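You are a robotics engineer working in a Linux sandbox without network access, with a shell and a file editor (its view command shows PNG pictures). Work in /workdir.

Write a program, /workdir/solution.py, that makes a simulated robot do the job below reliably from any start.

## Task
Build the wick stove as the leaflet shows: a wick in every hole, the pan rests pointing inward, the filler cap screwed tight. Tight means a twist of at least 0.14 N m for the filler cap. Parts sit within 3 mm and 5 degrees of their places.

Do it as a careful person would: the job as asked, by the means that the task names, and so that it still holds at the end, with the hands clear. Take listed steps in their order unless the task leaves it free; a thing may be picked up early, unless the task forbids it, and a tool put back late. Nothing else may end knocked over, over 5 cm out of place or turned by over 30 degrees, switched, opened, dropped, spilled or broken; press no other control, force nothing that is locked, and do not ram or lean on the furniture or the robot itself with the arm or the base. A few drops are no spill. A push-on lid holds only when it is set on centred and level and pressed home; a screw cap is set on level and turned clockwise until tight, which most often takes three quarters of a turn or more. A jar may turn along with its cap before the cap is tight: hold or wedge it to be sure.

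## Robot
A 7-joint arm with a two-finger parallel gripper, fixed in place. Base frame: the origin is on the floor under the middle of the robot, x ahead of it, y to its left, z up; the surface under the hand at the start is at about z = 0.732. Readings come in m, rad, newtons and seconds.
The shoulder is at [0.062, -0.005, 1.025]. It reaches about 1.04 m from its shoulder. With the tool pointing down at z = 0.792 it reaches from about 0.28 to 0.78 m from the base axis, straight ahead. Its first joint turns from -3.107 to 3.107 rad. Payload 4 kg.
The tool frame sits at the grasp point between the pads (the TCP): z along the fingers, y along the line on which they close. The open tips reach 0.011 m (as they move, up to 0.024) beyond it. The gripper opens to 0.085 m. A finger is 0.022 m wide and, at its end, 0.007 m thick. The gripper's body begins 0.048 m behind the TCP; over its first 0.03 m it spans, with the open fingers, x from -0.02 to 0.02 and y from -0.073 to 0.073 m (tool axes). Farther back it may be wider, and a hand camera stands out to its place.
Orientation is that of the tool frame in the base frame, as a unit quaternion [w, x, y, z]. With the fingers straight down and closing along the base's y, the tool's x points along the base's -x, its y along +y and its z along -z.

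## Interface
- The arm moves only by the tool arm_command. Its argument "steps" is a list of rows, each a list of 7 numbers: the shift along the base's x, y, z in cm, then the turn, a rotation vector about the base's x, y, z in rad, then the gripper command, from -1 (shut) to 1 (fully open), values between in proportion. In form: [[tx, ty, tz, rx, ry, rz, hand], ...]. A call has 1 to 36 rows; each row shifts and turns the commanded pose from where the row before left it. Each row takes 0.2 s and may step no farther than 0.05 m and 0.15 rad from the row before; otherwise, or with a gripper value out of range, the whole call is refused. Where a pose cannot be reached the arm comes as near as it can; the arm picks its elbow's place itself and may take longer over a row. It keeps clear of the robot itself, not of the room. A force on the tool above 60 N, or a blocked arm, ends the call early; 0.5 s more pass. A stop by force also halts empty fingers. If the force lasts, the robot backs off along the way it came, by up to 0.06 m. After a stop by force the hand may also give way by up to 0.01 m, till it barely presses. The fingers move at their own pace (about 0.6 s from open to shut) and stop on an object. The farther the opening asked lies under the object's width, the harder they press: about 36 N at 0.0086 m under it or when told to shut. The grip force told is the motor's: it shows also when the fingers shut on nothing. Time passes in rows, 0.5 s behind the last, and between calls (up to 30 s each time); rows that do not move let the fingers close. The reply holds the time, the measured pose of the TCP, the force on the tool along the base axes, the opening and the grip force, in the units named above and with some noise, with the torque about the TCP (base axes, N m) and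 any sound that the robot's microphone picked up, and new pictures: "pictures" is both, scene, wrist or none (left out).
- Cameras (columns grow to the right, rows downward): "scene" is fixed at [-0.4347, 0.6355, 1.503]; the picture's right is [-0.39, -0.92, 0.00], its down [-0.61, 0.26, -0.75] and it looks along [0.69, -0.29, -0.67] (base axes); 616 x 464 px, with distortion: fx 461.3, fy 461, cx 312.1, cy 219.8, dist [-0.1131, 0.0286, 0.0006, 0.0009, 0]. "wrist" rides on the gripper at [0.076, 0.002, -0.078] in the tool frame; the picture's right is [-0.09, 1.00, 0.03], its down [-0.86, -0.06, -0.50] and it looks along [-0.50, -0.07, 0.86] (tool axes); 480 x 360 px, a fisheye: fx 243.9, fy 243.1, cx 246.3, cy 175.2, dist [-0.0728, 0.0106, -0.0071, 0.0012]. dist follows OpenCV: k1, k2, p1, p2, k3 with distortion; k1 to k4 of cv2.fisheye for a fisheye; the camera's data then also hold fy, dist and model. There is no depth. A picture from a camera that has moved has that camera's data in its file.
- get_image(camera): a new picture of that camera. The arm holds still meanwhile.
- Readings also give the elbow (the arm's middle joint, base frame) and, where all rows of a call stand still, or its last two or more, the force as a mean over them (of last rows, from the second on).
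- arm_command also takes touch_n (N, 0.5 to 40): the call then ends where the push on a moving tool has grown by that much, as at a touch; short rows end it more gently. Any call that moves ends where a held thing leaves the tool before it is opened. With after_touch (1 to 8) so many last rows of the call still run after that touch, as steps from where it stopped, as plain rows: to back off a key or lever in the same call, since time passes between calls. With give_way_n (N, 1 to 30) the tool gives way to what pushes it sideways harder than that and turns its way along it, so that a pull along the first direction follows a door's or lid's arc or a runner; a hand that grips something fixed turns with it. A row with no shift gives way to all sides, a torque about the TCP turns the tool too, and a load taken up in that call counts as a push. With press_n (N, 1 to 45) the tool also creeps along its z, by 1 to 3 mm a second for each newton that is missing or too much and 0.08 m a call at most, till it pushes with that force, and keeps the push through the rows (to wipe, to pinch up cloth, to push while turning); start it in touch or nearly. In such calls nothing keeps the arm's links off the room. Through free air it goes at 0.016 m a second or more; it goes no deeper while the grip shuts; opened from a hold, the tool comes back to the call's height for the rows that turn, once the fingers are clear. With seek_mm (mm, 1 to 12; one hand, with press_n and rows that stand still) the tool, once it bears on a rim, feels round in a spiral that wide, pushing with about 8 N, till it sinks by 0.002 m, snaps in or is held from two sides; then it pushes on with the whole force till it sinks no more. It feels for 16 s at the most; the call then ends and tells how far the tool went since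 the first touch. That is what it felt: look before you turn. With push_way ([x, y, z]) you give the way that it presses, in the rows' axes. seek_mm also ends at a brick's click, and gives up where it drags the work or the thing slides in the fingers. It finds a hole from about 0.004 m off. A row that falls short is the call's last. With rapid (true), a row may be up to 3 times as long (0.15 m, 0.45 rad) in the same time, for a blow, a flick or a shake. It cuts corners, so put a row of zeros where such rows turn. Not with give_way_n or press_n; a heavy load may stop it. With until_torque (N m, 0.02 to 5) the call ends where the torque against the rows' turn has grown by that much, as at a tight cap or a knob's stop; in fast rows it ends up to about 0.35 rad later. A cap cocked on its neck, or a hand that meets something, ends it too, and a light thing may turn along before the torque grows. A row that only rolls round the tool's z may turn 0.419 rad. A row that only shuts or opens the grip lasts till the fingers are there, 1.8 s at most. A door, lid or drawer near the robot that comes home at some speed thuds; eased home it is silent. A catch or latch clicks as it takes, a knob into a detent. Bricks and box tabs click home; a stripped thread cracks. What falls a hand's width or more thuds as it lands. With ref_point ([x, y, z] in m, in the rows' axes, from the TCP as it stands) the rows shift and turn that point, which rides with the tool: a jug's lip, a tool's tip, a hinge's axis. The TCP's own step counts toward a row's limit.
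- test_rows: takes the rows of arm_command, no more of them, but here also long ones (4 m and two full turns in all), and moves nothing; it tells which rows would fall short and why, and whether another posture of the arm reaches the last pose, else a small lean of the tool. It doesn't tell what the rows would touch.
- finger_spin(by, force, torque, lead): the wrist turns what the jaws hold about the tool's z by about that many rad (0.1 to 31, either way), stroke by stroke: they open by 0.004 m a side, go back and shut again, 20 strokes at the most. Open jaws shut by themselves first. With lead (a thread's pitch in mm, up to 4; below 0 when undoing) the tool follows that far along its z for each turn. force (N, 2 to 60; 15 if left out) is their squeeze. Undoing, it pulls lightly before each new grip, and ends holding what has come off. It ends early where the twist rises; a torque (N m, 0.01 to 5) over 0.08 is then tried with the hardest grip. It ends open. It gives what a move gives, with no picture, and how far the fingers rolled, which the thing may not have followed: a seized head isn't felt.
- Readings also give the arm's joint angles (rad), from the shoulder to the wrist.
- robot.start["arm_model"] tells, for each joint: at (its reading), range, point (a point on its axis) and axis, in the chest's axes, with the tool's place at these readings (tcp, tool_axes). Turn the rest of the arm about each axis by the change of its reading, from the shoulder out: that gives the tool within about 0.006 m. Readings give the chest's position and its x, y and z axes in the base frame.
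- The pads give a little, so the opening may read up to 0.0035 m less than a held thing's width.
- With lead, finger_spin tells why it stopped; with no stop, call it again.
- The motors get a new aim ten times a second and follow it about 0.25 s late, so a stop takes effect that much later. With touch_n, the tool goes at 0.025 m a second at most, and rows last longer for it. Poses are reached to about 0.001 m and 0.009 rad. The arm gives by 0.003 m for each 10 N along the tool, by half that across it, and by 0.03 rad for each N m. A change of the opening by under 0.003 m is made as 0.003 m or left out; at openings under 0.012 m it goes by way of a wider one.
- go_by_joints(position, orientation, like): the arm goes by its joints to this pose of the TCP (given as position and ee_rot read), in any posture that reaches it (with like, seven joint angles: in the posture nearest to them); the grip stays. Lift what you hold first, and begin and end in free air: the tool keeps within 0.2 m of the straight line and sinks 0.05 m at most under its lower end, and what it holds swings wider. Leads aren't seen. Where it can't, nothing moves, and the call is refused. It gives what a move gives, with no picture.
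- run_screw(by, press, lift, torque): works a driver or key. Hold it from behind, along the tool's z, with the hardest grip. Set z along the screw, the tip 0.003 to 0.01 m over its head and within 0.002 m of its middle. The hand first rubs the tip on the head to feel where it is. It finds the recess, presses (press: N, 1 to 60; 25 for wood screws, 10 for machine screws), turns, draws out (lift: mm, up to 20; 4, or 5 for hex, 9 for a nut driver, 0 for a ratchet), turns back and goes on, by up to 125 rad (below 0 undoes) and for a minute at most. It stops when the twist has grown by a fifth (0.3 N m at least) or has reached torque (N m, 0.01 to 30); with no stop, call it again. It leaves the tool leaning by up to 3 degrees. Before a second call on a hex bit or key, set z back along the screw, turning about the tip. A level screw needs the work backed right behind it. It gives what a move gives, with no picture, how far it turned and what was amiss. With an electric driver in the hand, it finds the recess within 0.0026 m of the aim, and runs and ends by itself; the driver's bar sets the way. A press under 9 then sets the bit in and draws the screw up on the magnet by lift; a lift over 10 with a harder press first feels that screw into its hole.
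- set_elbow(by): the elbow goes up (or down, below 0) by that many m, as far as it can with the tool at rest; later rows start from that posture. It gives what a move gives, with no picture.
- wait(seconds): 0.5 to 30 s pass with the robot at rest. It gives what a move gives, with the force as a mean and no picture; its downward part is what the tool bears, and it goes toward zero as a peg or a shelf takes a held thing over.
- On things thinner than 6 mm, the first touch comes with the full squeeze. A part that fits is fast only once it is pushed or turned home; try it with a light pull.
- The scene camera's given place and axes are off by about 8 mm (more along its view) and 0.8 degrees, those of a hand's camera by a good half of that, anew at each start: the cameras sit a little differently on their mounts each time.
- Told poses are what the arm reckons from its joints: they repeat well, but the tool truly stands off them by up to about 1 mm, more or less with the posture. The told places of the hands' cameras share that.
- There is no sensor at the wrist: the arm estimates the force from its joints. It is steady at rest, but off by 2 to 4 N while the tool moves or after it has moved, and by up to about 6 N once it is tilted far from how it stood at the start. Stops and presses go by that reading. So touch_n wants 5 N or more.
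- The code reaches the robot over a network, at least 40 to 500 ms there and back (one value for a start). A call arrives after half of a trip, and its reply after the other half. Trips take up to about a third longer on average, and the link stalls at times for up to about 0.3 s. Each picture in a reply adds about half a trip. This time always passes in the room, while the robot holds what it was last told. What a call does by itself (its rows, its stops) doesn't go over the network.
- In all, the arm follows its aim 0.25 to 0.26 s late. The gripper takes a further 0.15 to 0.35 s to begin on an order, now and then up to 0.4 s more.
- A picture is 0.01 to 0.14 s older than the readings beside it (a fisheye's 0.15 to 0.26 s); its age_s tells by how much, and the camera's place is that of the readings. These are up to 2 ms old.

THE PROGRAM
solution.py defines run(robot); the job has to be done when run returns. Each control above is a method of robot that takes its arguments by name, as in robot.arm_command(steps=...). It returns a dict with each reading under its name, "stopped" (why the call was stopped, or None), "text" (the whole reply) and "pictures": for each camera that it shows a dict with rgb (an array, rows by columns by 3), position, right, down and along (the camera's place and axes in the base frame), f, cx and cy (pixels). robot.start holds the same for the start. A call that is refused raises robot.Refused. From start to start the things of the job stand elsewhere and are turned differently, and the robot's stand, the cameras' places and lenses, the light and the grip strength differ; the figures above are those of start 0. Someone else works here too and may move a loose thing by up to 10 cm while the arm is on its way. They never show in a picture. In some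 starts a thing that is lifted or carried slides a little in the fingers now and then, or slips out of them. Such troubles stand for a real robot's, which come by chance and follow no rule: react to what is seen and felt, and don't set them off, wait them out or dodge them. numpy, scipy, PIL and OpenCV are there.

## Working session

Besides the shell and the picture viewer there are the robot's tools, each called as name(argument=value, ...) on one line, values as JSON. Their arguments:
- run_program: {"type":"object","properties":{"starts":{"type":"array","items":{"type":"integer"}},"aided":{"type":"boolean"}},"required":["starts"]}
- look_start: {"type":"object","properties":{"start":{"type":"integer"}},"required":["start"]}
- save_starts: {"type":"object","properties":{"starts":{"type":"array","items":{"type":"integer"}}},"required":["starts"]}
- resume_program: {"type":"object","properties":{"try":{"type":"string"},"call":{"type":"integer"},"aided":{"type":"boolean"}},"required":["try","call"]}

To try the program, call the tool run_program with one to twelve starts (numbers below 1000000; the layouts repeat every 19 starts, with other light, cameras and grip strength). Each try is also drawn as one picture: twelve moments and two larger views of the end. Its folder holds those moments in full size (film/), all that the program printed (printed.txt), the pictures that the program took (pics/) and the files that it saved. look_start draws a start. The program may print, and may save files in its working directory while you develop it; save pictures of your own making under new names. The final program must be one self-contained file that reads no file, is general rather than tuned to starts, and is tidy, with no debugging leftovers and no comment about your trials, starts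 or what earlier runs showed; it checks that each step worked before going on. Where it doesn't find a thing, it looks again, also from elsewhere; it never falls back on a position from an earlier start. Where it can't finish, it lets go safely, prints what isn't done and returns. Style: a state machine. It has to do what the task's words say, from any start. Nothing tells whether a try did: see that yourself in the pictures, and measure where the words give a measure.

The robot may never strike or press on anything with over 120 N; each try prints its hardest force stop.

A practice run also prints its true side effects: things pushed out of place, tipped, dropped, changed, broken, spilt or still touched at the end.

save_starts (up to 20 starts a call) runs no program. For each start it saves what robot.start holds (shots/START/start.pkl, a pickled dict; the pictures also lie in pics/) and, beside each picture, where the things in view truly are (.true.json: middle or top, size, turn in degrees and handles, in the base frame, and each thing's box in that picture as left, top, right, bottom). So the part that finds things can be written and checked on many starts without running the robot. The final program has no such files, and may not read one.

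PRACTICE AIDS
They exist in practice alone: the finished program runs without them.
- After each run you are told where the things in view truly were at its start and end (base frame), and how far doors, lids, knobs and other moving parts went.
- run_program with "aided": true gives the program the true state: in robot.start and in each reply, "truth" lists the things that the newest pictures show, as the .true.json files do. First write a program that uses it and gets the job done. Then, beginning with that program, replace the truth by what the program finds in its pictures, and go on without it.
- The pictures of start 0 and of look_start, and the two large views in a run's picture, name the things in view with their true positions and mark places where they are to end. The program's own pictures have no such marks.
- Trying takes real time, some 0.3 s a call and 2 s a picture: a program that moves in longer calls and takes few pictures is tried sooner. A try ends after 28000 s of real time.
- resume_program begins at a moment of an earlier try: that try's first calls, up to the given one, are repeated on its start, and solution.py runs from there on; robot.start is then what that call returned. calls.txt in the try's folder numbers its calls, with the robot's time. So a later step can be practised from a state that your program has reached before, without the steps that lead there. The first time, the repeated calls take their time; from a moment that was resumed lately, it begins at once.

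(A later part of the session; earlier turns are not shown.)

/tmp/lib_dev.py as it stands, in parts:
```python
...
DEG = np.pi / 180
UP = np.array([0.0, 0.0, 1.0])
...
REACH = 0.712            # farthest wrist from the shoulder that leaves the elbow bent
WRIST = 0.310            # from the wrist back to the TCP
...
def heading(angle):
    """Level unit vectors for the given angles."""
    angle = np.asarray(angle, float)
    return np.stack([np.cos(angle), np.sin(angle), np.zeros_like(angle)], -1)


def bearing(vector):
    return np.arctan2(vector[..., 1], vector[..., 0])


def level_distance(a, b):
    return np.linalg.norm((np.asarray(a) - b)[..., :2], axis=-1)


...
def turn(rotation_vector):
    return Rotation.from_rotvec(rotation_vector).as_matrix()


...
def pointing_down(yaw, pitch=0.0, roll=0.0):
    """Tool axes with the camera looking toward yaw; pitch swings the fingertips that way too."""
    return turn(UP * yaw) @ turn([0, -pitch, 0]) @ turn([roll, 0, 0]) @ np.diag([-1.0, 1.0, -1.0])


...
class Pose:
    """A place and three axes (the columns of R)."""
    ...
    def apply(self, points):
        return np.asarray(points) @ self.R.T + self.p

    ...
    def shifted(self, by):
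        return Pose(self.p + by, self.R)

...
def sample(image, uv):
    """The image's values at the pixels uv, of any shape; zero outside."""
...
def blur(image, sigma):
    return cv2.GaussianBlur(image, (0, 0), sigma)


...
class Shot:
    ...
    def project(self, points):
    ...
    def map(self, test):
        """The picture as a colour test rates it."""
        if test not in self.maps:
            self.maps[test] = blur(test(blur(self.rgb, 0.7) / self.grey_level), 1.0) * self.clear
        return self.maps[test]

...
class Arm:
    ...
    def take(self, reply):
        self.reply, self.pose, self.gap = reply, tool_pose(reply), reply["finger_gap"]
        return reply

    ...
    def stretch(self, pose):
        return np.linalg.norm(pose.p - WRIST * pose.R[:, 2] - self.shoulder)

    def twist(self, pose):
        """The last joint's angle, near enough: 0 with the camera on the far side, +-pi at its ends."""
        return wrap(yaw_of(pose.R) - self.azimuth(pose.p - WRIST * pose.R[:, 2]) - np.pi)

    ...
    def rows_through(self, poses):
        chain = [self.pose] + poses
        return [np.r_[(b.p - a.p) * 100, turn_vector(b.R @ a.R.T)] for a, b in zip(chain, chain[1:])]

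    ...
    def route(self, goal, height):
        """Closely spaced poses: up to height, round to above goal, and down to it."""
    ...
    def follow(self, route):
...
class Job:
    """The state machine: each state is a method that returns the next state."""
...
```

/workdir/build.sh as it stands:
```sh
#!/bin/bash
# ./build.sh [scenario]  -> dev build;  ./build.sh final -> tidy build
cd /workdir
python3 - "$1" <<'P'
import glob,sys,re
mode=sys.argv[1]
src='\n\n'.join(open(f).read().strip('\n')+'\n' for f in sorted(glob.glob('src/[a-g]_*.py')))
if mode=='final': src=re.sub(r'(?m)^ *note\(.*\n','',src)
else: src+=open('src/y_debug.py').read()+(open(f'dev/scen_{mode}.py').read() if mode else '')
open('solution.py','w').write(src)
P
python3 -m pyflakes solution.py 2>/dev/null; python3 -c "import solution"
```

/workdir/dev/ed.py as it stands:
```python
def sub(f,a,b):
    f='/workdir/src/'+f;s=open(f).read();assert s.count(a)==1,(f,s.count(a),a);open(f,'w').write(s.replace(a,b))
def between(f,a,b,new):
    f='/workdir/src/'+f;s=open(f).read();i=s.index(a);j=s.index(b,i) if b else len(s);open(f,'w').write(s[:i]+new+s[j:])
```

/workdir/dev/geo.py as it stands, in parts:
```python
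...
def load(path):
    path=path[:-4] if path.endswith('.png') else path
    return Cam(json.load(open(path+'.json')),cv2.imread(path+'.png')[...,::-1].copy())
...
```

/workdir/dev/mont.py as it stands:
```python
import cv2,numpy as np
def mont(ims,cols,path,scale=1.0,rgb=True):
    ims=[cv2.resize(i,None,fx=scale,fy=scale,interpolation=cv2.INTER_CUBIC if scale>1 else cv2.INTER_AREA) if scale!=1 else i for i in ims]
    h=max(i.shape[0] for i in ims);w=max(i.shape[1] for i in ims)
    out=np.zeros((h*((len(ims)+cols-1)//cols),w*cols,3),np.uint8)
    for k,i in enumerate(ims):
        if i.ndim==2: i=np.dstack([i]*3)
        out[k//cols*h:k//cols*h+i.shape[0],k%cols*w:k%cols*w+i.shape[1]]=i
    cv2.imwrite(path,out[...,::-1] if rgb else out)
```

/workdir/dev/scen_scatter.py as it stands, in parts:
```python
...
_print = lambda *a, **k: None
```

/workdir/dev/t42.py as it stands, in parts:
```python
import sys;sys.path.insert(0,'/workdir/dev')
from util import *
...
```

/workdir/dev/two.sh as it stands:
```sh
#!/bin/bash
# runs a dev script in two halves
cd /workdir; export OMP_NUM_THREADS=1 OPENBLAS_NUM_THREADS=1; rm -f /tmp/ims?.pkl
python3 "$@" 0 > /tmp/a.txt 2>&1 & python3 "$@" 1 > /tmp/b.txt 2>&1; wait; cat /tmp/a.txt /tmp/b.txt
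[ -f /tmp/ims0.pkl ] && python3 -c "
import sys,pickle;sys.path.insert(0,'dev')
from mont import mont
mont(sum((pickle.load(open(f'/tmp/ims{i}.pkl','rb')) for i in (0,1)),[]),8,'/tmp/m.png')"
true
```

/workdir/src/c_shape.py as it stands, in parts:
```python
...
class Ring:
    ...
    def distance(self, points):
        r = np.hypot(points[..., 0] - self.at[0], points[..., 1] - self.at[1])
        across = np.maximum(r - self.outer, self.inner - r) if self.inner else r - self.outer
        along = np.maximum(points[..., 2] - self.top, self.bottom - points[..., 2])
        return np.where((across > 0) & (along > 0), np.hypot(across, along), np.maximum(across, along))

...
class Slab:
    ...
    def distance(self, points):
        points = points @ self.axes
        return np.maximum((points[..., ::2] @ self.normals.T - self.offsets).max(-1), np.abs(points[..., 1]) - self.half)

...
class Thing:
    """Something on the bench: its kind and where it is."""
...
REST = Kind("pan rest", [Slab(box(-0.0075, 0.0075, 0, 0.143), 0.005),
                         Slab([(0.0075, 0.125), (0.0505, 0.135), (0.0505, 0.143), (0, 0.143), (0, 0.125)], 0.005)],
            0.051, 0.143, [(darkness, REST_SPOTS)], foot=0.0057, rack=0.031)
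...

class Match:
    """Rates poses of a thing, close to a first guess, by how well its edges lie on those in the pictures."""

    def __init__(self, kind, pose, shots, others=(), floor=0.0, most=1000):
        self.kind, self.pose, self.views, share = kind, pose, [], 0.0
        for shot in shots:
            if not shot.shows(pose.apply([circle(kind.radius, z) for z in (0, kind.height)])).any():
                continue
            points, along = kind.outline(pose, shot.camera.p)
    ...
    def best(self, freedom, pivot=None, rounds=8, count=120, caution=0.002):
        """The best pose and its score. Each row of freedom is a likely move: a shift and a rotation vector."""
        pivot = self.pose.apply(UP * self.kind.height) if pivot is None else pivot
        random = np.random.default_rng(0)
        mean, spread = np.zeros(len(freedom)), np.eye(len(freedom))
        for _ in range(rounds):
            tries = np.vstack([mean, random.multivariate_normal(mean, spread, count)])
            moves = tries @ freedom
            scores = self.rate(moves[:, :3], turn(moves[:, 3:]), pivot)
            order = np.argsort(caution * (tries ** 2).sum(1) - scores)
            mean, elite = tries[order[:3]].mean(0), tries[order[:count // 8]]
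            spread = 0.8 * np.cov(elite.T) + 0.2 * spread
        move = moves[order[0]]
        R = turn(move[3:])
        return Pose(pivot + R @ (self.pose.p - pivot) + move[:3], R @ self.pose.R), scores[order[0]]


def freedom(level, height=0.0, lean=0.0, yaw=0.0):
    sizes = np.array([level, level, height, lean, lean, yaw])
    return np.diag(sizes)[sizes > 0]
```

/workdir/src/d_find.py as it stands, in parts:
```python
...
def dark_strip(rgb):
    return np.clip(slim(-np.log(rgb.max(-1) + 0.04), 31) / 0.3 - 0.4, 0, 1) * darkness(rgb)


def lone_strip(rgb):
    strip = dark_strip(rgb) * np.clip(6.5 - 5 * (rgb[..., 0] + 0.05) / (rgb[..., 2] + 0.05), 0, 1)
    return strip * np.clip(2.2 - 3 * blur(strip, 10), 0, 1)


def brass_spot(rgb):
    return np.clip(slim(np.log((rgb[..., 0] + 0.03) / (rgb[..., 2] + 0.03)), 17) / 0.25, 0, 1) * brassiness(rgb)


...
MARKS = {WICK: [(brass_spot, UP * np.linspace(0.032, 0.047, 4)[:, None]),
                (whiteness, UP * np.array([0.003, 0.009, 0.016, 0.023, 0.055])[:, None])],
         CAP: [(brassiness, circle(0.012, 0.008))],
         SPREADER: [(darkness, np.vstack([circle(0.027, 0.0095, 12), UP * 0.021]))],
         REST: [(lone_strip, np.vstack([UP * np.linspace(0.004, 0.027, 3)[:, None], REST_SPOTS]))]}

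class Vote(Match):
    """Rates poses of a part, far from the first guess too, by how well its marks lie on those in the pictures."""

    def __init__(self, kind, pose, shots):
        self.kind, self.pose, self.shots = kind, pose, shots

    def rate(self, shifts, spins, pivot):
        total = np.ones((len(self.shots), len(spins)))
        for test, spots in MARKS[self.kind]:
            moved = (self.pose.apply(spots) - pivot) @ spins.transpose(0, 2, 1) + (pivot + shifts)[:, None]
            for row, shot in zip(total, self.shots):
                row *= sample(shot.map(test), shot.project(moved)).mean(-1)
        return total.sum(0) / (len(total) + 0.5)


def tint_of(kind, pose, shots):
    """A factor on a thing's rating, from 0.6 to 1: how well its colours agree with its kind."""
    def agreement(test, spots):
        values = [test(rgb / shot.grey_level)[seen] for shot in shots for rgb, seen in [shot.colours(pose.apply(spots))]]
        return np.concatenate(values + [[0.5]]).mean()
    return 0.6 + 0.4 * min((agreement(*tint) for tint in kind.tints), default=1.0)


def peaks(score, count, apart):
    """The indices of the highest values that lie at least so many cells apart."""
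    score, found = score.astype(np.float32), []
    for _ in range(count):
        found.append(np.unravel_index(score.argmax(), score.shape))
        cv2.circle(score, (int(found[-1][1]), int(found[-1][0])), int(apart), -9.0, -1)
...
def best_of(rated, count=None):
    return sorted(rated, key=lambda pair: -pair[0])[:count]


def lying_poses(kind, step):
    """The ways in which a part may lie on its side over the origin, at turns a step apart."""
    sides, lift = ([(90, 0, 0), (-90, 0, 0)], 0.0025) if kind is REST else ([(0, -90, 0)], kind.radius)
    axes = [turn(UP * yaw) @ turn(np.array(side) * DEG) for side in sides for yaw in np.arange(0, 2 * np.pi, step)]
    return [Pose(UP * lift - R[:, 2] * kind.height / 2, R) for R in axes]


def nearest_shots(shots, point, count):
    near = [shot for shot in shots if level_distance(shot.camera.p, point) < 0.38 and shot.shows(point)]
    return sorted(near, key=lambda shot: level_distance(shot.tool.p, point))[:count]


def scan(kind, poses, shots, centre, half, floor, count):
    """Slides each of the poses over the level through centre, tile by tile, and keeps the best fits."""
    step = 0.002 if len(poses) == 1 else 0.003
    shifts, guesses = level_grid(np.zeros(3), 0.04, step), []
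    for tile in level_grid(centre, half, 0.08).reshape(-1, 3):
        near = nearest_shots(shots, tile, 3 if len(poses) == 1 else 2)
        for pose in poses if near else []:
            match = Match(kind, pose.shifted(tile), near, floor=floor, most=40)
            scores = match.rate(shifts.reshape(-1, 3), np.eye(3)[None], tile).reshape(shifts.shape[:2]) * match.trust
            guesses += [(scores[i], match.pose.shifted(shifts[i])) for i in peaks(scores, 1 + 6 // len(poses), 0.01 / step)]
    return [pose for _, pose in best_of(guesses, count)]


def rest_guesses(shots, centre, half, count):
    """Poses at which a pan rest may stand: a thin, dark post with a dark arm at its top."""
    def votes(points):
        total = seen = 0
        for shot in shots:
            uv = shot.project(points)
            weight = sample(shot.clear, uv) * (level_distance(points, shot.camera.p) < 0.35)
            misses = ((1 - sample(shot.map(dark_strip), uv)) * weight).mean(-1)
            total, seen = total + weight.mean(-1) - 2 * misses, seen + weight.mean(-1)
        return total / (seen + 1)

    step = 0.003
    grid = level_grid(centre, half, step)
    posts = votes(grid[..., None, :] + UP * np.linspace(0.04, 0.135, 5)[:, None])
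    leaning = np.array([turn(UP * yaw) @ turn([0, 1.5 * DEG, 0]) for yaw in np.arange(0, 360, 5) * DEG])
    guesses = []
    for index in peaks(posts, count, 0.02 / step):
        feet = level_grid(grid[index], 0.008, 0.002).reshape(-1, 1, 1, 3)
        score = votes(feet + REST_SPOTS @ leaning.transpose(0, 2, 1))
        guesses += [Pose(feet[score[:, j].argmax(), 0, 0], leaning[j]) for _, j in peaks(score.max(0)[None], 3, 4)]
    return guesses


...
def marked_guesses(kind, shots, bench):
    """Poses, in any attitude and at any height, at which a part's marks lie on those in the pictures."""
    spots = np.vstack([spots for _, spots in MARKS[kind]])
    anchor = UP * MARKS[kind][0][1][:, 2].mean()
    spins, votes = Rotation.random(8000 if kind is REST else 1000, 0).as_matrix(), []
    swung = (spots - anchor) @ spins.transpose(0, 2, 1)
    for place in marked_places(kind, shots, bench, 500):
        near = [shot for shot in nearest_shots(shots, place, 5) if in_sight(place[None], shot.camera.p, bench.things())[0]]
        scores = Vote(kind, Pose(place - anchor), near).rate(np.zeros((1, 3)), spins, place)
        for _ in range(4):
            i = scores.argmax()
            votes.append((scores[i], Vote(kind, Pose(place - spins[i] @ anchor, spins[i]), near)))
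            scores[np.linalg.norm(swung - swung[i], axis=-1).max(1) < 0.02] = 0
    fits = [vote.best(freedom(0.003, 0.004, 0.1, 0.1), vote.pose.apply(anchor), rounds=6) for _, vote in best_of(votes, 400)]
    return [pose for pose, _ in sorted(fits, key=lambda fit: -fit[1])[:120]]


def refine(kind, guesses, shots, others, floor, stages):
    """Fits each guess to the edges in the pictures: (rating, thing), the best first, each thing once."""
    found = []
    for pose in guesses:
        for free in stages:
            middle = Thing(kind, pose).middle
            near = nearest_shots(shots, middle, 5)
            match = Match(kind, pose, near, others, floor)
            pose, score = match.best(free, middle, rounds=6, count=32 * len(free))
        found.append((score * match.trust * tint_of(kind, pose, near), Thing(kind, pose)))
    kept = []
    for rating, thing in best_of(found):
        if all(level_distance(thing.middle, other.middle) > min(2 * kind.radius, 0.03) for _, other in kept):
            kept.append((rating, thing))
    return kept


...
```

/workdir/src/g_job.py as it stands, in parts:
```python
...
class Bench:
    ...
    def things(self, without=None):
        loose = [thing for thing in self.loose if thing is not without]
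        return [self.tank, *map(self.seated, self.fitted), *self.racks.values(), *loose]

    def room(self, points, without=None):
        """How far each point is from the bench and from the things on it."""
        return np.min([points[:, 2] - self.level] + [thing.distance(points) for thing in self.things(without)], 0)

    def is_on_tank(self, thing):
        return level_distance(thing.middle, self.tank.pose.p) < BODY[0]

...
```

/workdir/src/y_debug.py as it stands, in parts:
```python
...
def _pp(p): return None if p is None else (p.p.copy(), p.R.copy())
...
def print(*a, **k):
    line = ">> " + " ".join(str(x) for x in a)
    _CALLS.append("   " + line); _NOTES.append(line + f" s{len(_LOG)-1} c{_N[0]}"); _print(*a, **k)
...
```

View /tmp/n.png

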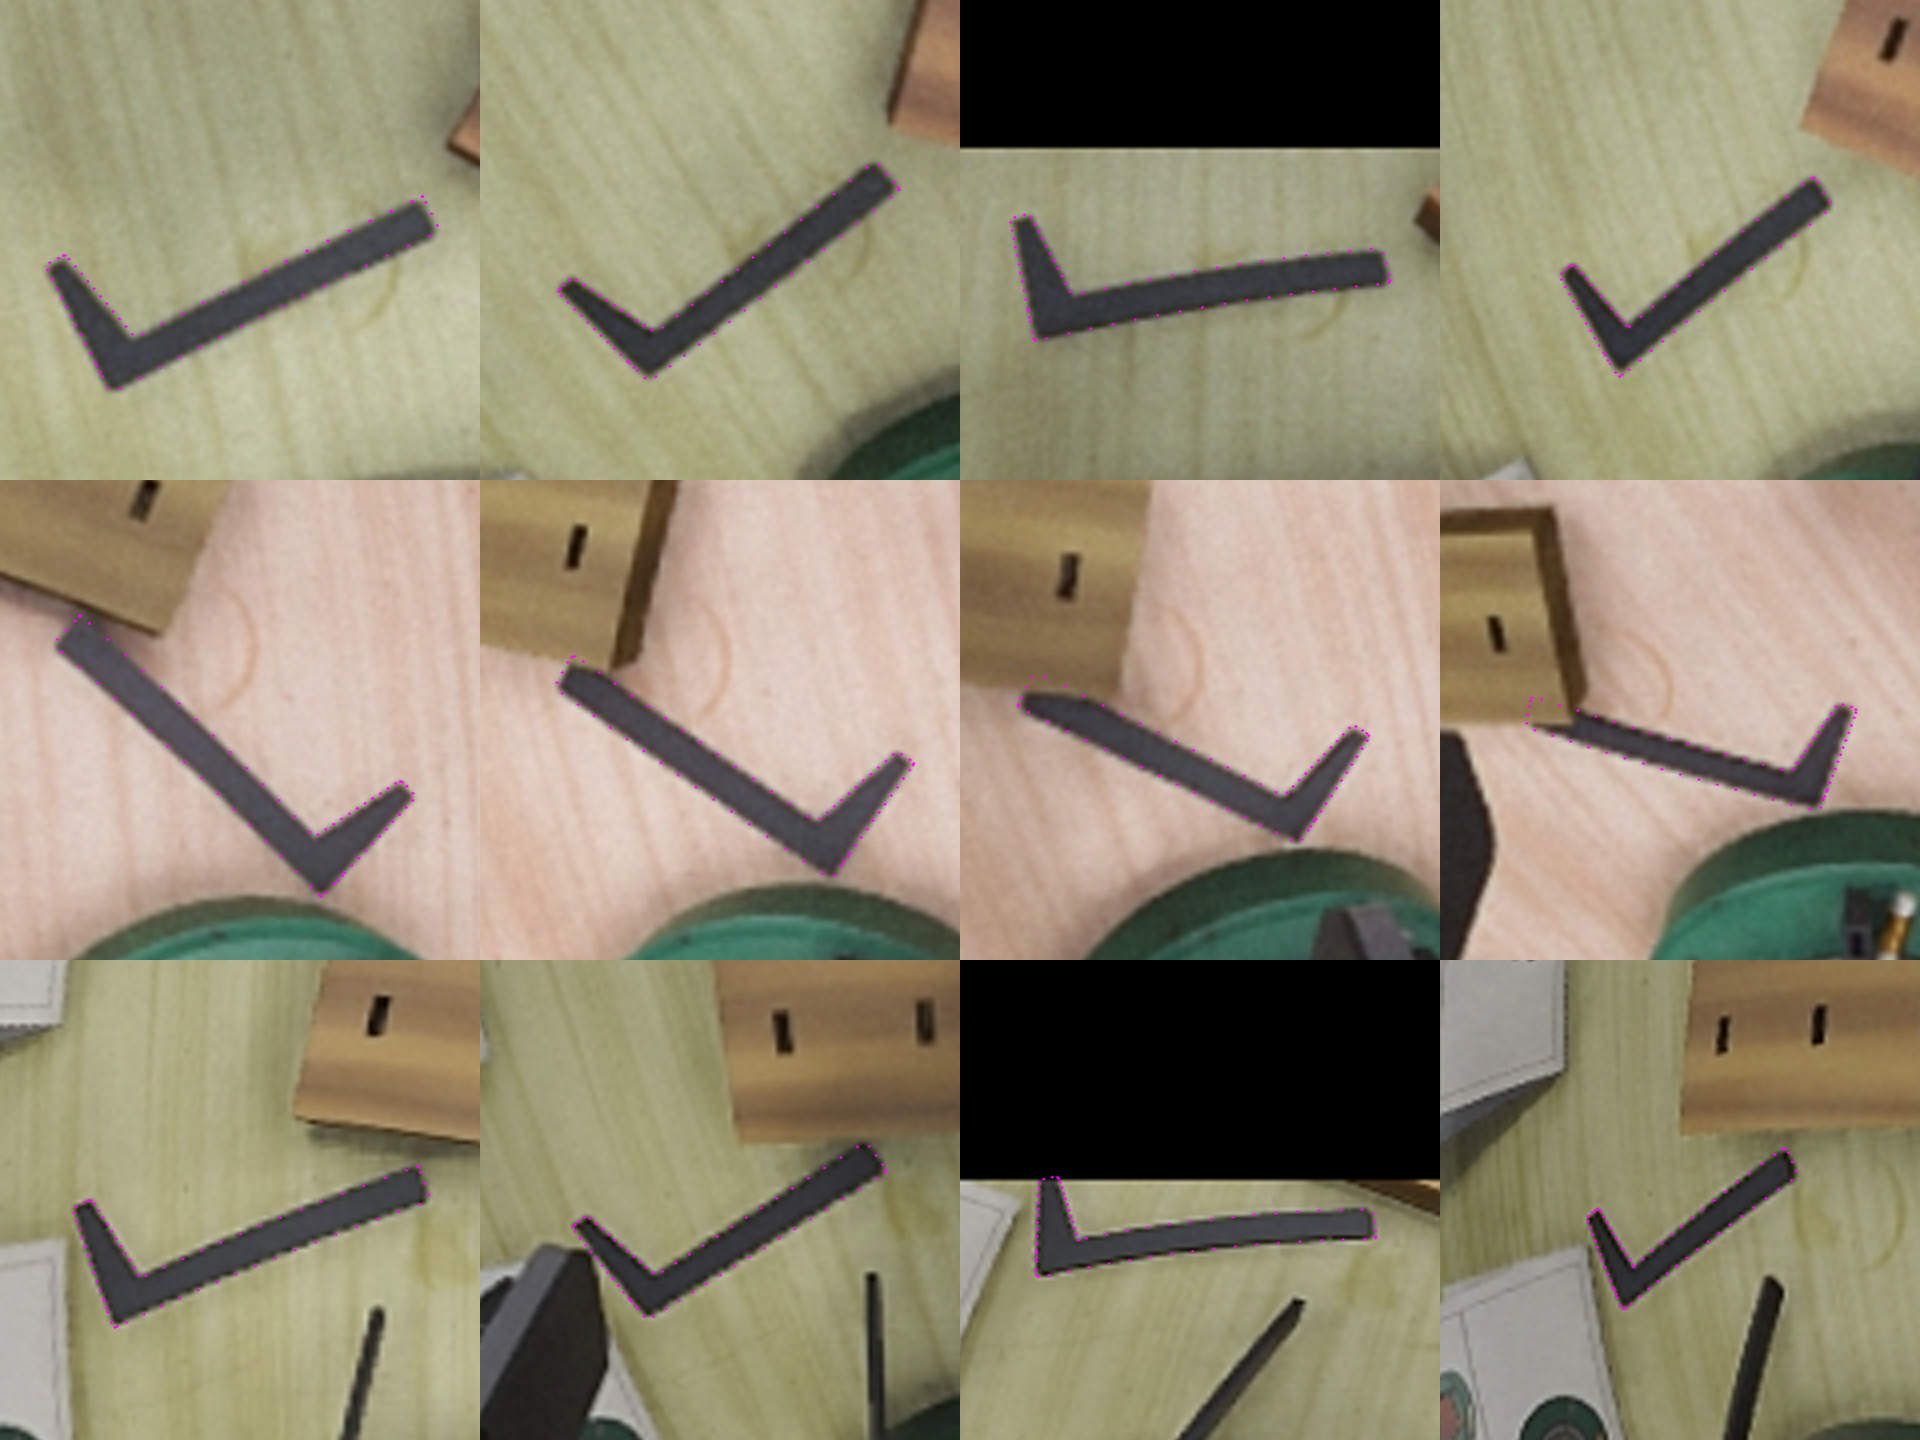

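```bash
cd /workdir && python3 - <<'E'
import sys;sys.path.insert(0,'/workdir/dev')
from ed import *
between('d_find.py','def lone_strip','def brass_spot','''def lone_strip(rgb):
    strip = dark_strip(rgb) * np.clip(6 - 4 * (rgb[..., 0] + 0.05) / (rgb[..., 2] + 0.05), 0, 1)
    return np.clip(2 * blur(strip, 1.0), 0, 1) * np.clip(2.3 - 3 * blur(strip, 10), 0, 1)


''')
between('d_find.py','class Vote','def tint_of','''class Vote(Match):
    """Rates poses of a part, far from the first guess too, by how well its marks lie on those in the pictures."""

    def __init__(self, kind, pose, shots, floor):
        self.kind, self.pose, self.shots, self.floor = kind, pose, shots, floor

    def rate(self, move):
        total = np.ones((len(self.shots), 1))
        for test, spots in MARKS[self.kind]:
            points = move(self.pose.apply(spots))
            above = points[..., 2] > self.floor
            total = total * [(sample(shot.map(test), shot.project(points)) * above).mean(-1) for shot in self.shots]
        return total.sum(0) / (len(total) + 0.3)


class Fall(Match):
    """A match for a part that has fallen: it should neither float above nor sink into the bench and its things."""

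    def __init__(self, kind, pose, shots, bench):
        super().__init__(kind, pose, shots, bench.things())
        self.bench = bench

    def rate(self, move):
        room = self.bench.room(move(self.pose.apply(self.kind.points[::1 + len(self.kind.points) // 80]))).min(-1)
        return super().rate(move) - 15 * np.clip(np.abs(room) - 0.0005, 0, 0.02)


''')
sub('c_shape.py','''    def rate(self, shifts, spins, pivot):
        """Scores from 0 to 1 for the guess turned about pivot by each of spins, and shifted."""
        total = np.zeros(len(shifts))
        for shot, points, across, weights in self.views:
            moved = (self.pose.apply(points) - pivot) @ spins.transpose(0, 2, 1) + (pivot + shifts)[:, None]
            tensor = sample(shot.edges, shot.project(moved))
''','''    def rate(self, move):
        """Scores from 0 to 1, one for each way in which the guess is moved."""
        total = np.zeros(len(move(np.zeros((1, 3)))))
        for shot, points, across, weights in self.views:
            tensor = sample(shot.edges, shot.project(move(self.pose.apply(points))))
''')
sub('c_shape.py','''class Match:''','''def mover(shifts, spins=np.eye(3)[None], pivot=np.zeros(3)):
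    """A function that moves points in many ways: turned about pivot by each of spins, and shifted."""
    return lambda points: (points - pivot) @ spins.transpose(0, 2, 1) + (pivot + shifts).reshape(-1, 1, 3)


class Match:''')
sub('c_shape.py','self.rate(moves[:, :3], turn(moves[:, 3:]), pivot)','self.rate(mover(moves[:, :3], turn(moves[:, 3:]), pivot))')
sub('d_find.py','match.rate(shifts.reshape(-1, 3), np.eye(3)[None], tile)','match.rate(mover(shifts))')
sub('d_find.py','''        scores = Vote(kind, Pose(place - anchor), near).rate(np.zeros((1, 3)), spins, place)
        for _ in range(4):
            i = scores.argmax()
            votes.append((scores[i], Vote(kind, Pose(place - spins[i] @ anchor, spins[i]), near)))
''','''        if not near:
            continue
        scores = Vote(kind, Pose(place - anchor), near, bench.level - 0.005).rate(mover(0, spins, place))
        for _ in range(4):
            i = scores.argmax()
            votes.append((scores[i], Vote(kind, Pose(place - spins[i] @ anchor, spins[i]), near, bench.level)))
''')
between('d_find.py','def refine',None,'''def refine(kind, guesses, shots, matcher, stages):
    """Fits each guess to the edges in the pictures: (rating, thing), the best first, each thing once."""
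    found = []
    for pose in guesses:
        for free in stages:
            middle = Thing(kind, pose).middle
            near = nearest_shots(shots, middle, 5)
            match = matcher(pose, near)
            pose, score = match.best(free, middle, rounds=4 + len(free), count=16 * len(free) + 32)
        found.append((score * match.trust * tint_of(kind, pose, near), Thing(kind, pose)))
    kept = []
    for rating, thing in best_of(found):
        if all(level_distance(thing.middle, other.middle) > min(2 * kind.radius, 0.03) for _, other in kept):
            kept.append((rating, thing))
    return kept


def find(kind, shots, centre, half, count, others=()):
    """Things of this kind that stand on the level through centre and within half of it."""
    floor = centre[2] + kind.rack - 0.001
    if kind is REST:
        guesses, free = rest_guesses(shots, centre + UP * kind.foot, half, 24), freedom(0.0015, 0, 0.01, 0.05)
    else:
        guesses, free = scan(kind, [Pose(UP * kind.foot)], shots, centre, half, floor, 20 + 5 * count), freedom(0.0015)
    return refine(kind, guesses, shots, lambda pose, near: Match(kind, pose, near, others, floor), [free])


def find_fallen(kind, shots, bench):
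    """Parts of this kind that lie, lean or sit anyhow on the bench or on what stands there."""
    centre, floor = bench.tank.pose.p, bench.level - 0.002
    if kind in MARKS:
        guesses = marked_guesses(kind, shots, bench)
    else:
        guesses = scan(kind, lying_poses(kind, 9 * DEG)[:20], shots, centre, 0.6, floor, 40)
        guesses += scan(kind, [Pose(UP * z) for z in np.arange(0.05, 0.11, 0.01)], shots, centre, 0.08, floor, 20)
    stages = [freedom(0.002, 0.003, 0.08, 0.06), freedom(0.001, 0.002, 0.04, 0.03)]
    return refine(kind, guesses, shots, lambda pose, near: Fall(kind, pose, near, bench), stages)
''')
sub('d_find.py','''    return [pose for pose, _ in sorted(fits, key=lambda fit: -fit[1])[:120]]
''','''    guesses = []
    for pose, _ in sorted(fits, key=lambda fit: -fit[1]):
        if all(np.abs(pose.apply(spots) - other.apply(spots)).max() > 0.15 * kind.size for other in guesses):
            guesses.append(pose)
    return guesses[:60]
''')
between('g_job.py','    def room(self','    def is_on_tank','''    def room(self, points):
        """How far each point is from the bench and from the things near it."""
        room = points[..., 2] - self.level
        for thing in self.things():
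            near = ((points - thing.middle) ** 2).sum(-1) < (thing.kind.size + 0.03) ** 2
            if near.any():
                room[near] = np.minimum(room[near], thing.distance(points[near]))
        return room

''')
E
timeout 570 dev/two.sh dev/t41.py pan
```

```text
0 |6: #0 0.65 e1 t0 g-1 |7: #2 0.53 e2 t-1 g-0 |8: #1 0.60 e1 t1 g-1 || 0.39 0.29 58s
11 |27: MISS |28: #0 0.66 e1 t0 g-1 |29: #1 0.64 e1 t-1 g-1 || 0.42 0.32 57s
15 |50: MISS |51: #0 0.58 e1 t-0 g-1 |52: MISS || 0.44 0.43 51s
2 |73: MISS |74: MISS |75: #0 0.59 e4 t0 g-1 || 0.46 0.42 46s
4 |93: #0 0.63 e1 t0 g-0 |94: MISS |95: MISS || 0.48 0.34 55s
7 |113: #1 0.61 e2 t-1 g-0 |114: MISS |115: #0 0.71 e2 t0 g-1 || 0.36 0.36 55s
1 |16: #0 0.65 e2 t0 g-1 |17: #1 0.64 e2 t1 g-1 |18: #2 0.60 e2 t1 g-2 || 0.40 0.39 53s
12 |38: #1 0.61 e3 t0 g0 |39: MISS |40: #0 0.68 e1 t0 g-0 || 0.42 0.40 54s
16 |61: #1 0.51 e1 t-0 g-0 |62: MISS |63: #0 0.71 e1 t-0 g-0 || 0.43 0.42 56s
3 |83: MISS |84: #0 0.64 e2 t-0 g-1 |85: MISS || 0.39 0.38 52s
5 |103: MISS |104: #1 0.46 e1 t-0 g-1 |105: #0 0.46 e4 t3 g0 || 0.35 0.35 59s
9 |121: MISS |122: #0 0.71 e3 t0 g-0 |123: #1 0.61 e3 t0 g-1 || 0.47 0.44 57s
```

```bash
cd /workdir && timeout 570 dev/two.sh dev/t41.py flame; timeout 300 dev/two.sh dev/t41.py narrow
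```

```text
0 |5: MISS || 0.22 0.16 27s
11 |26: MISS || 0.19 0.17 25s
15 |49: MISS || 0.16 0.14 25s
2 |72: MISS || 0.18 0.14 93s
4 |92: MISS || 0.19 0.17 25s
7 |112: MISS || 0.15 0.15 27s
1 |15: MISS || 0.17 0.17 27s
12 |37: MISS || 0.20 0.14 27s
16 |60: MISS || 0.21 0.16 26s
11 |25: #0 0.53 e1 t1 g-0 || 0.34 0.34 41s
15 |48: MISS || 0.37 0.37 38s
2 |70: MISS || 0.35 0.34 35s
5 |100: #0 0.52 e3 t1 g-0 || 0.44 0.33 39s
12 |35: MISS || 0.32 0.32 40s
16 |58: #0 0.44 e2 t2 g-0 || 0.31 0.28 42s
3 |81: #0 0.38 e3 t1 g-0 || 0.32 0.31 39s
7 |110: #0 0.38 e1 t0 g-0 || 0.36 0.32 40sdev/two.sh: line 4:  3450 Killed                     python3 "$@" 1 > /tmp/b.txt 2>&1
Traceback (most recent call last):
  File "<string>", line 4, in <module>
    mont(sum((pickle.load(open(f'/tmp/ims{i}.pkl','rb')) for i in (0,1)),[]),8,'/tmp/m.png')
         ~~~^^^^^^^^^^^^^^^^^^^^^^^^^^^^^^^^^^^^^^^^^^^^^^^^^^^^^^^^^^^^^^^^
  File "<string>", line 4, in <genexpr>
    mont(sum((pickle.load(open(f'/tmp/ims{i}.pkl','rb')) for i in (0,1)),[]),8,'/tmp/m.png')
                          ~~~~^^^^^^^^^^^^^^^^^^^^^^^^^
FileNotFoundError: [Errno 2] No such file or directory: '/tmp/ims1.pkl'
```

```bash
cd /workdir && timeout 280 dev/two.sh dev/t41.py wind; timeout 290 dev/two.sh dev/t41.py wick
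```

```text
0 |4: MISS || 0.24 0.20 37s
12 |36: #0 0.49 e2 t1 g1 || 0.20 0.18 38s
2 |71: MISS || 0.24 0.21 37s
7 |111: #0 0.48 e1 t3 g1 || 0.22 0.19 41s
1 |14: #0 0.49 e1 t-0 g-0 || 0.22 0.20 40s
16 |59: #0 0.54 e1 t0 g0 || 0.16 0.16 39s
5 |101: MISS || 0.23 0.19 45s
9 |119: #0 0.47 e1 t-1 g-1 || 0.22 0.21 46s
0 |0: #1 0.28 e2 t1 g0 |1: #2 0.28 e2 t-0 g0 |2: #0 0.32 e2 t5 g-1 || 0.20 0.19 20s
11 |19: #3 0.24 e2 t3 g-1 |20: #2 0.24 e7 t2 g-0 |21: #2 0.24 e8 t2 g-0 |22: #1 0.25 e1 t-2 g0 |23: MISS |24: #0 0.27 e1 t-1 g0 || 0.17 0.12 23s
15 |41: MISS |42: #0 0.38 e1 t1 g0 |43: #2 0.28 e1 t2 g-1 |44: #4 0.22 e1 t6 g-1 |45: #1 0.29 e2 t11 g-2 |46: #9 0.14 e5 t1 g-5 || 0.24 0.21 24s
2 |64: #2 0.28 e1 t-4 g-0 |65: #0 0.33 e3 t-4 g-0 |66: #3 0.22 e4 t-1 g-3 |67: #4 0.21 e7 t9 g-5 |68: #5 0.20 e1 t-0 g-1 |69: #1 0.28 e2 t2 g-6 || 0.16 0.14 27s
4 |86: #1 0.28 e1 t4 g-1 |87: #0 0.36 e1 t-2 g0 |88: #3 0.25 e2 t5 g-1 |89: #2 0.27 e2 t3 g-1 |90: #6 0.20 e2 t4 g-1 || 0.20 0.20 24s
7 |106: #0 0.35 e1 t-1 g-1 |107: #2 0.31 e2 t5 g-1 |108: #1 0.34 e1 t-1 g-0 |109: #4 0.21 e1 t-1 g-1 || 0.22 0.20 31s
1 |9: #0 0.41 e2 t-4 g0 |10: #1 0.31 e2 t-3 g0 |11: MISS |12: #3 0.28 e1 t7 g-1 |13: #2 0.31 e2 t-1 g-0 || 0.28 0.13 23s
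12 |30: MISS |31: #0 0.34 e1 t3 g-1 |32: #1 0.34 e2 t2 g-1 |33: #2 0.26 e3 t-2 g-0 || 0.19 30s
16 |53: #0 0.31 e1 t2 g-1 |54: #3 0.28 e1 t3 g-1 |55: #1 0.29 e2 t2 g0 |56: #2 0.28 e2 t3 g0 |57: #4 0.28 e2 t9 g-1 || 0.20 0.18 24s
3 |76: #2 0.24 e4 t10 g0 |77: #0 0.35 e2 t-3 g0 |78: #1 0.31 e2 t7 g-2 |79: MISS || 0.21 0.19 25s
5 |96: #0 0.36 e1 t2 g-0 |97: #2 0.28 e2 t2 g-0 |98: #1 0.30 e2 t-1 g-0 |99: #3 0.23 e1 t7 g-1 || 0.22 0.18 30s
9 |116: #0 0.30 e3 t-3 g0 |117: MISS |118: MISS || 0.20 0.15 35s
```

```bash
cd /workdir && cat > dev/scen_kin.py <<'E'

# ---- scenario: which leaning stances does the arm reach?
def _kin(robot):
    job = Job(robot); arm = job.arm; out = []
    arm.follow(arm.route(Pose([0.55, 0, 1.03], pointing_down(np.pi)), 1.03))
    _print(arm.reply["joint angles"])
    for r, lean, d, cam in product((0.3, 0.4, 0.5, 0.6, 0.7), (30, 45, 60), (0, 25, 50, 90, 130, 180), (0, 1)):
        R = turn(heading(d * DEG - np.pi / 2) * lean * DEG) @ pointing_down(np.pi + d * DEG + cam * np.pi)
        goal = Pose([r + 0.06, 0, 0.77], R)
        if arm.stretch(goal) > REACH or abs(arm.twist(goal)) > 165 * DEG: continue
        up, sw, down = arm.route(goal, 0.95)
        poses = sw[::-max(len(sw) // 24, 1) - 1][::-1] + down[::-4][::-1]
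        rep = robot.test_rows(steps=[[float(v) for v in row] + [1] for row in arm.rows_through(poses)])
        out.append((r, lean, d, cam, _pp(goal), len(poses), {k: v for k, v in rep.items() if k != "pictures"}))
    moved = []
    for r, lean, d, cam in [(0.5, 45, 0, 0), (0.4, 45, 0, 0), (0.4, 45, 25, 0), (0.5, 45, 25, 0), (0.4, 45, 50, 0), (0.5, 45, 50, 0), (0.3, 45, 90, 0), (0.4, 45, 90, 0), (0.5, 45, 90, 0), (0.6, 45, 90, 0), (0.6, 45, 25, 0), (0.6, 60, 25, 0), (0.4, 45, 130, 0)]:
        R = turn(heading(d * DEG - np.pi / 2) * lean * DEG) @ pointing_down(np.pi + d * DEG + cam * np.pi)
        row = [r, lean, d]
        for goal in (Pose([r + 0.06, 0, 1.0], R), Pose([0.55, 0, 1.03], pointing_down(np.pi))):
            try: arm.follow(arm.route(goal, 1.0))
            except Trouble as t: row.append(str(t))
            row.append(np.round(np.array(arm.reply["joint angles"]) / DEG).astype(int).tolist())
        _print(row)
        arm.take(robot.go_by_joints(position=[0.55, 0, 1.06], orientation=[0, 1, 0, 0], like=[0, 0.5, 0, 1.3, 0, 1.3, 0]))
    _pk.dump(out, open("kin.pkl", "wb"))
_run = _kin
E
./build.sh kin
```

```text
(no output)
```

run_program(starts=[0], aided=true)

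```text
start 0: the program ran to its end; ended at 150 s after 166 calls; force stops 0; side effects: none; picture: runs/015_start0/film.png
truly, at the start (base frame, m): stove tank middle [0.403, 0.424, 0.772], turned 34.0 degrees; stove wick middle [0.112, 0.547, 0.767], turned 123.0 degrees; stove wick middle [0.136, 0.515, 0.767], turned -160.0 degrees; stove wick middle [0.16, 0.483, 0.767], turned -74.0 degrees; stove wick middle [0.184, 0.451, 0.767], turned 55.0 degrees; stove wick middle [0.147, 0.574, 0.767], turned 4.0 degrees; stove wick middle [0.171, 0.541, 0.767], turned 49.0 degrees; stove wick middle [0.195, 0.509, 0.767], turned 85.0 degrees; stove wick middle [0.219, 0.477, 0.767], turned -166.0 degrees; wide flame sleeve middle [0.702, 0.289, 0.775], turned -83.0 degrees; narrow flame sleeve middle [-0.032, 0.568, 0.777], turned 83.0 degrees; wind shield middle [0.251, 0.662, 0.78], turned 131.0 degrees; flame spreader middle [0.318, 0.2, 0.745], turned -34.0 degrees; pan rest middle [0.527, 0.282, 0.809], turned -176.0 degrees; pan rest middle [0.53, 0.227, 0.809], turned -176.0 degrees; pan rest middle [0.534, 0.172, 0.809], turned -176.0 degrees
truly, at the end (base frame, m): stove tank middle [0.403, 0.424, 0.772], turned 34.0 degrees; stove wick middle [0.112, 0.547, 0.767], turned 123.0 degrees; stove wick middle [0.136, 0.515, 0.767], turned -160.0 degrees; stove wick middle [0.16, 0.483, 0.767], turned -74.0 degrees; stove wick middle [0.184, 0.451, 0.767], turned 55.0 degrees; stove wick middle [0.147, 0.574, 0.767], turned 4.0 degrees; stove wick middle [0.171, 0.541, 0.767], turned 49.0 degrees; stove wick middle [0.195, 0.509, 0.767], turned 85.0 degrees; stove wick middle [0.219, 0.477, 0.767], turned -166.0 degrees; wide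 flame sleeve middle [0.702, 0.289, 0.775], turned -83.0 degrees; narrow flame sleeve middle [-0.032, 0.568, 0.777], turned 83.0 degrees; wind shield middle [0.251, 0.662, 0.78], turned 131.0 degrees; flame spreader middle [0.318, 0.2, 0.745], turned -34.0 degrees; pan rest middle [0.527, 0.282, 0.809], turned -176.0 degrees; pan rest middle [0.53, 0.227, 0.809], turned -176.0 degrees; pan rest middle [0.534, 0.172, 0.809], turned -176.0 degrees
[0.229, 0.457, 0.372, 1.34, -0.164, 1.375, 0.141]
[0.5, 45, 0, [-2, 8, -2, 127, -23, 0, 23], [15, 26, 25, 77, -11, 79, 9]]
[0.4, 45, 0, [-4, -5, -4, 141, 5, -1, -5], [1, 25, 1, 76, 0, 78, 1]]
[0.4, 45, 25, [-25, 1, 0, 136, -74, 35, 111], [8, 26, 12, 76, -5, 78, 4]]
[0.5, 45, 25, [-55, 18, -47, 121, -54, 17, 87], [1, 26, 3, 76, -1, 78, 1]]
[0.4, 45, 50, [-68, 15, -43, 122, -48, 47, 111], [1, 25, 2, 77, -1, 78, 1]]
[0.5, 45, 50, [-58, 29, -46, 106, -33, 39, 92], [-1, 26, -1, 76, 0, 78, 0]]
[0.3, 45, 90, [-50, 20, -18, 112, -32, 78, 137], [0, 26, 1, 76, 0, 78, 0]]
[0.4, 45, 90, [-46, 30, -26, 96, -30, 76, 124], [1, 26, 2, 76, -1, 79, 1]]
[0.5, 45, 90, [-40, 42, -30, 76, -24, 79, 112], [0, 26, 1, 76, -1, 78, 1]]
[0.6, 45, 90, [-31, 55, -30, 49, -20, 89, 102], [1, 26, 2, 76, -1, 78, 1]]
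[0.6, 45, 25, [-39, 28, -38, 104, -28, 17, 60], [0, 25, 0, 76, 0, 78, 0]]
[0.6, 60, 25, [-61, 47, -69, 115, -34, -9, 82], [1, 26, 1, 76, -1, 78, 1]]
[0.4, 45, 130, [-35, 46, -36, 71, -8, 101, 132], [1, 25, 1, 77, -1, 78, 1]]
```

```bash
cd /workdir && python3 - <<'E'
import sys;sys.path.insert(0,'dev')
from util import *
O=pickle.load(open('runs/015_start0/kin.pkl','rb'))
print(O[0][-1]);sh=np.array([0.0617,-0.005,1.0246])
import collections;T=collections.Counter(o[-1]['text'][:40] for o in O);print(T.most_common(3))
ok=T.most_common(1)[0][0]
for r,lean,d,cam,p,n,rep in O:
    g=Pose(*p);w=g.p-WRIST*g.R[:,2]-sh;D=np.linalg.norm(w)
    f=turn(heading(bearing(w)+np.pi/2)*np.arccos(np.clip((D*D+.3143**2-.4208**2)/(2*D*.3143),-1,1)))@w/D
    if rep['text'][:40]!=ok or D<0.3 or f@g.R[:,2]<-0.25: print(r,lean,d,cam,f"D{D:.2f} h{np.hypot(*w[:2]):.2f} bend{np.arccos(f@g.R[:,2])/DEG:.0f}",n,rep['text'][:150].replace('\n',' '))
E
```

```text
{'stopped': None, 'text': 'would fall short: row 12, 13, 14, 15, 16 (row 12: joint 4 at its end (1 is at the shoulder); short by 0.019 m and 0.0 rad; no clear posture reaches the last pose from here; it does with the tool turned by [-0.314, 0.367, -0.192] rad about the base axes)', 'would fall short': 'row 12, 13, 14, 15, 16 (row 12: joint 4 at its end (1 is at the shoulder); short by 0.019 m and 0.0 rad; no clear posture reaches the last pose from here; it does with the tool turned by [-0.314, 0.367, -0.192] rad about the base axes)', 'truth': [{'name': 'stove tank', 'centre': [0.403, 0.424, 0.772], 'size': [0.228, 0.228, 0.08], 'yaw': 34.0, 'tilt': 0, 'foot_top_z': [0.732, 0.812]}, {'name': 'stove wick', 'centre': [0.112, 0.547, 0.767], 'size': [0.012, 0.012, 0.058], 'yaw': 123.0, 'tilt': 0, 'foot_top_z': [0.738, 0.796]}, {'name': 'stove wick',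 'centre': [0.136, 0.515, 0.767], 'size': [0.012, 0.012, 0.058], 'yaw': -160.0, 'tilt': 0, 'foot_top_z': [0.738, 0.796]}, {'name': 'stove wick', 'centre': [0.16, 0.483, 0.767], 'size': [0.012, 0.012, 0.058], 'yaw': -74.0, 'tilt': 0, 'foot_top_z': [0.738, 0.796]}, {'name': 'stove wick', 'centre': [0.184, 0.451, 0.767], 'size': [0.012, 0.012, 0.058], 'yaw': 55.0, 'tilt': 0, 'foot_top_z': [0.738, 0.796]}, {'name': 'stove wick', 'centre': [0.147, 0.574, 0.767], 'size': [0.012, 0.012, 0.058], 'yaw': 4.0, 'tilt': 0, 'foot_top_z': [0.738, 0.796]}, {'name': 'stove wick', 'centre': [0.171, 0.541, 0.767], 'size': [0.012, 0.012, 0.058], 'yaw': 49.0, 'tilt': 0, 'foot_top_z': [0.738, 0.796]}, {'name': 'stove wick', 'centre': [0.195, 0.509, 0.767], 'size': [0.012, 0.012, 0.058], 'yaw': 85.0, 'tilt': 0, 'foot_top_z': [0.738, 0.796]}, {'name': 'stove wick', 'centre': [0.219, 0.477, 0.767], 'size': [0.012, 0.012, 0.058], 'yaw': -166.0, 'tilt': 0, 'foot_top_z': [0.738, 0.796]}, {'name': 'wide flame sleeve', 'centre': [0.702, 0.289, 0.775], 'size': [0.097, 0.097, 0.085], 'yaw': -83.0, 'tilt': 0, 'foot_top_z': [0.732, 0.817]}, {'name': 'narrow flame sleeve', 'centre': [-0.032, 0.568, 0.777], 'size': [0.056, 0.056, 0.09], 'yaw': 83.0, 'tilt': 0, 'foot_top_z': [0.732, 0.822]}, {'name': 'wind shield', 'centre': [0.251, 0.662, 0.78], 'size': [0.135, 0.135, 0.095], 'yaw': 131.0, 'tilt': 0, 'foot_top_z': [0.732, 0.827]}, {'name': 'flame spreader', 'centre': [0.318, 0.2, 0.745], 'size': [0.06, 0.06, 0.025], 'yaw': -34.0, 'tilt': 0, 'foot_top_z': [0.732, 0.757]}, {'name': 'pan rest', 'centre': [0.527, 0.282, 0.809], 'size': [0.058, 0.005, 0.143], 'yaw': -176.0, 'tilt': 2, 'foot_top_z': [0.737, 0.882]}, {'name': 'pan rest', 'centre': [0.53, 0.227, 0.809], 'size': [0.058, 0.005, 0.143], 'yaw': -176.0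, 'tilt': 2, 'foot_top_z': [0.737, 0.882]}, {'name': 'pan rest', 'centre': [0.534, 0.172, 0.809], 'size': [0.058, 0.005, 0.143], 'yaw': -176.0, 'tilt': 2, 'foot_top_z': [0.737, 0.882]}]}
[('every row is in reach', 106), ('would fall short: row 12, 13, 14, 15, 16', 2), ('would fall short: row 13, 14, 15, 16, 17', 2)]
0.3 30 0 0 D0.14 h0.14 bend64 16 would fall short: row 12, 13, 14, 15, 16 (row 12: joint 4 at its end (1 is at the shoulder); short by 0.019 m and 0.0 rad; no clear posture reaches th
0.3 30 25 0 D0.17 h0.17 bend49 22 would fall short: row 19, 20, 21, 22 (row 19: joint 4 at its end (1 is at the shoulder); short by 0.038 m and 0.0 rad; no clear posture reaches the la
0.3 30 25 1 D0.17 h0.17 bend49 27 would fall short: row 24, 25, 26, 27 (row 24: joint 4 at its end (1 is at the shoulder); short by 0.021 m and 0.0 rad; no clear posture reaches the la
0.3 30 50 0 D0.23 h0.23 bend32 29 every row is in reach
0.3 30 50 1 D0.23 h0.23 bend32 29 every row is in reach
0.3 45 0 0 D0.09 h0.08 bend159 19 would fall short: row 12, 13, 14, 15, 16, 17, 18, 19 (row 12: joint 4 at its end (1 is at the shoulder); short by 0.009 m and 0.035 rad; no clear post
0.3 45 25 0 D0.14 h0.13 bend83 26 would fall short: row 19, 20, 21, 22, 23, 24, 25, 26 (row 19: joint 4 at its end (1 is at the shoulder); short by 0.009 m and 0.035 rad; no clear post
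0.3 45 25 1 D0.14 h0.13 bend83 29 would fall short: row 22, 23, 24, 25, 26, 27, 28, 29 (row 22: joint 4 at its end (1 is at the shoulder); short by 0.005 m and 0.052 rad; no clear post
0.3 45 50 0 D0.23 h0.23 bend46 24 every row is in reach
0.3 45 50 1 D0.23 h0.23 bend46 26 would fall short: row 25 (row 25: joint 4 at its end (1 is at the shoulder); short by 0.02 m and 0.0 rad; another posture of the arm reaches the last 
0.3 60 0 0 D0.10 h0.03 bend137 23 would fall short: row 13, 14, 15, 16, 17, 18, 19, 20, 21, 22, 23 (row 13: joint 4 at its end (1 is at the shoulder); short by 0.01 m and 0.052 rad; no
0.3 60 25 0 D0.16 h0.12 bend83 22 would fall short: row 13, 14, 15, 16, 17, 19, 20, 21, 22 (row 13: joint 4 at its end (1 is at the shoulder); short by 0.006 m and 0.035 rad; no clear 
0.3 60 25 1 D0.16 h0.12 bend83 26 would fall short: row 16, 17, 18, 19, 20, 21, 22, 23, 24, 25, 26 (row 16: joint 4 at its end (1 is at the shoulder); short by 0.005 m and 0.052 rad; n
0.3 60 50 0 D0.26 h0.24 bend55 27 every row is in reach
0.3 60 50 1 D0.26 h0.24 bend55 28 every row is in reach
0.4 30 0 0 D0.24 h0.24 bend34 14 every row is in reach
0.4 30 25 0 D0.27 h0.26 bend30 22 every row is in reach
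0.4 30 25 1 D0.27 h0.26 bend30 27 every row is in reach
0.4 45 0 0 D0.18 h0.18 bend79 19 would fall short: row 14, 15, 16, 17, 18, 19 (row 14: joint 4 at its end (1 is at the shoulder); short by 0.003 m and 0.017 rad; no clear posture reac
0.4 45 25 0 D0.22 h0.22 bend61 26 would fall short: row 24, 25, 26 (row 24: joint 4, 7 at its end (1 is at the shoulder); short by 0.041 m and 0.0 rad; no clear posture reaches the las
0.4 45 25 1 D0.22 h0.22 bend61 29 would fall short: row 27, 28 (row 27: joint 4 at its end (1 is at the shoulder); short by 0.021 m and 0.0 rad; no clear posture reaches the last pose 
0.4 60 0 0 D0.16 h0.13 bend127 23 would fall short: row 15, 16, 17, 18, 19, 20, 21, 22, 23 (row 15: joint 4 at its end (1 is at the shoulder); short by 0.005 m and 0.052 rad; no clear 
0.4 60 25 0 D0.21 h0.19 bend85 22 would fall short: row 16, 17, 18, 19, 20, 21, 22 (row 16: joint 4 at its end (1 is at the shoulder); short by 0.006 m and 0.052 rad; no clear posture 
0.4 60 25 1 D0.21 h0.19 bend85 26 would fall short: row 20, 21, 22, 23, 24, 25, 26 (row 20: joint 4 at its end (1 is at the shoulder); short by 0.004 m and 0.07 rad; no clear posture r
0.4 60 180 1 D0.67 h0.67 bend114 23 would fall short: row 14, 15, 16, 17, 18 (row 14: joint 6 at its end (1 is at the shoulder); short by 0.007 m and 0.07 rad; another posture of the arm
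0.5 45 0 0 D0.28 h0.28 bend52 19 every row is in reach
0.5 60 0 0 D0.25 h0.23 bend89 23 would fall short: row 21 (row 21: joint 4 at its end (1 is at the shoulder); short by 0.04 m and 0.0 rad; another posture of the arm reaches the last 
0.5 60 25 0 D0.29 h0.28 bend72 22 every row is in reach
0.5 60 25 1 D0.29 h0.28 bend72 26 every row is in reach
0.5 60 130 0 D0.71 h0.70 bend115 28 would fall short: row 22, 23 (row 22: joint 6 at its end (1 is at the shoulder); short by 0.003 m and 0.087 rad; another posture of the arm reaches th
0.5 60 130 1 D0.71 h0.70 bend115 27 would fall short: row 21, 22 (row 21: joint 6 at its end (1 is at the shoulder); short by 0.004 m and 0.07 rad; another posture of the arm reaches the
```

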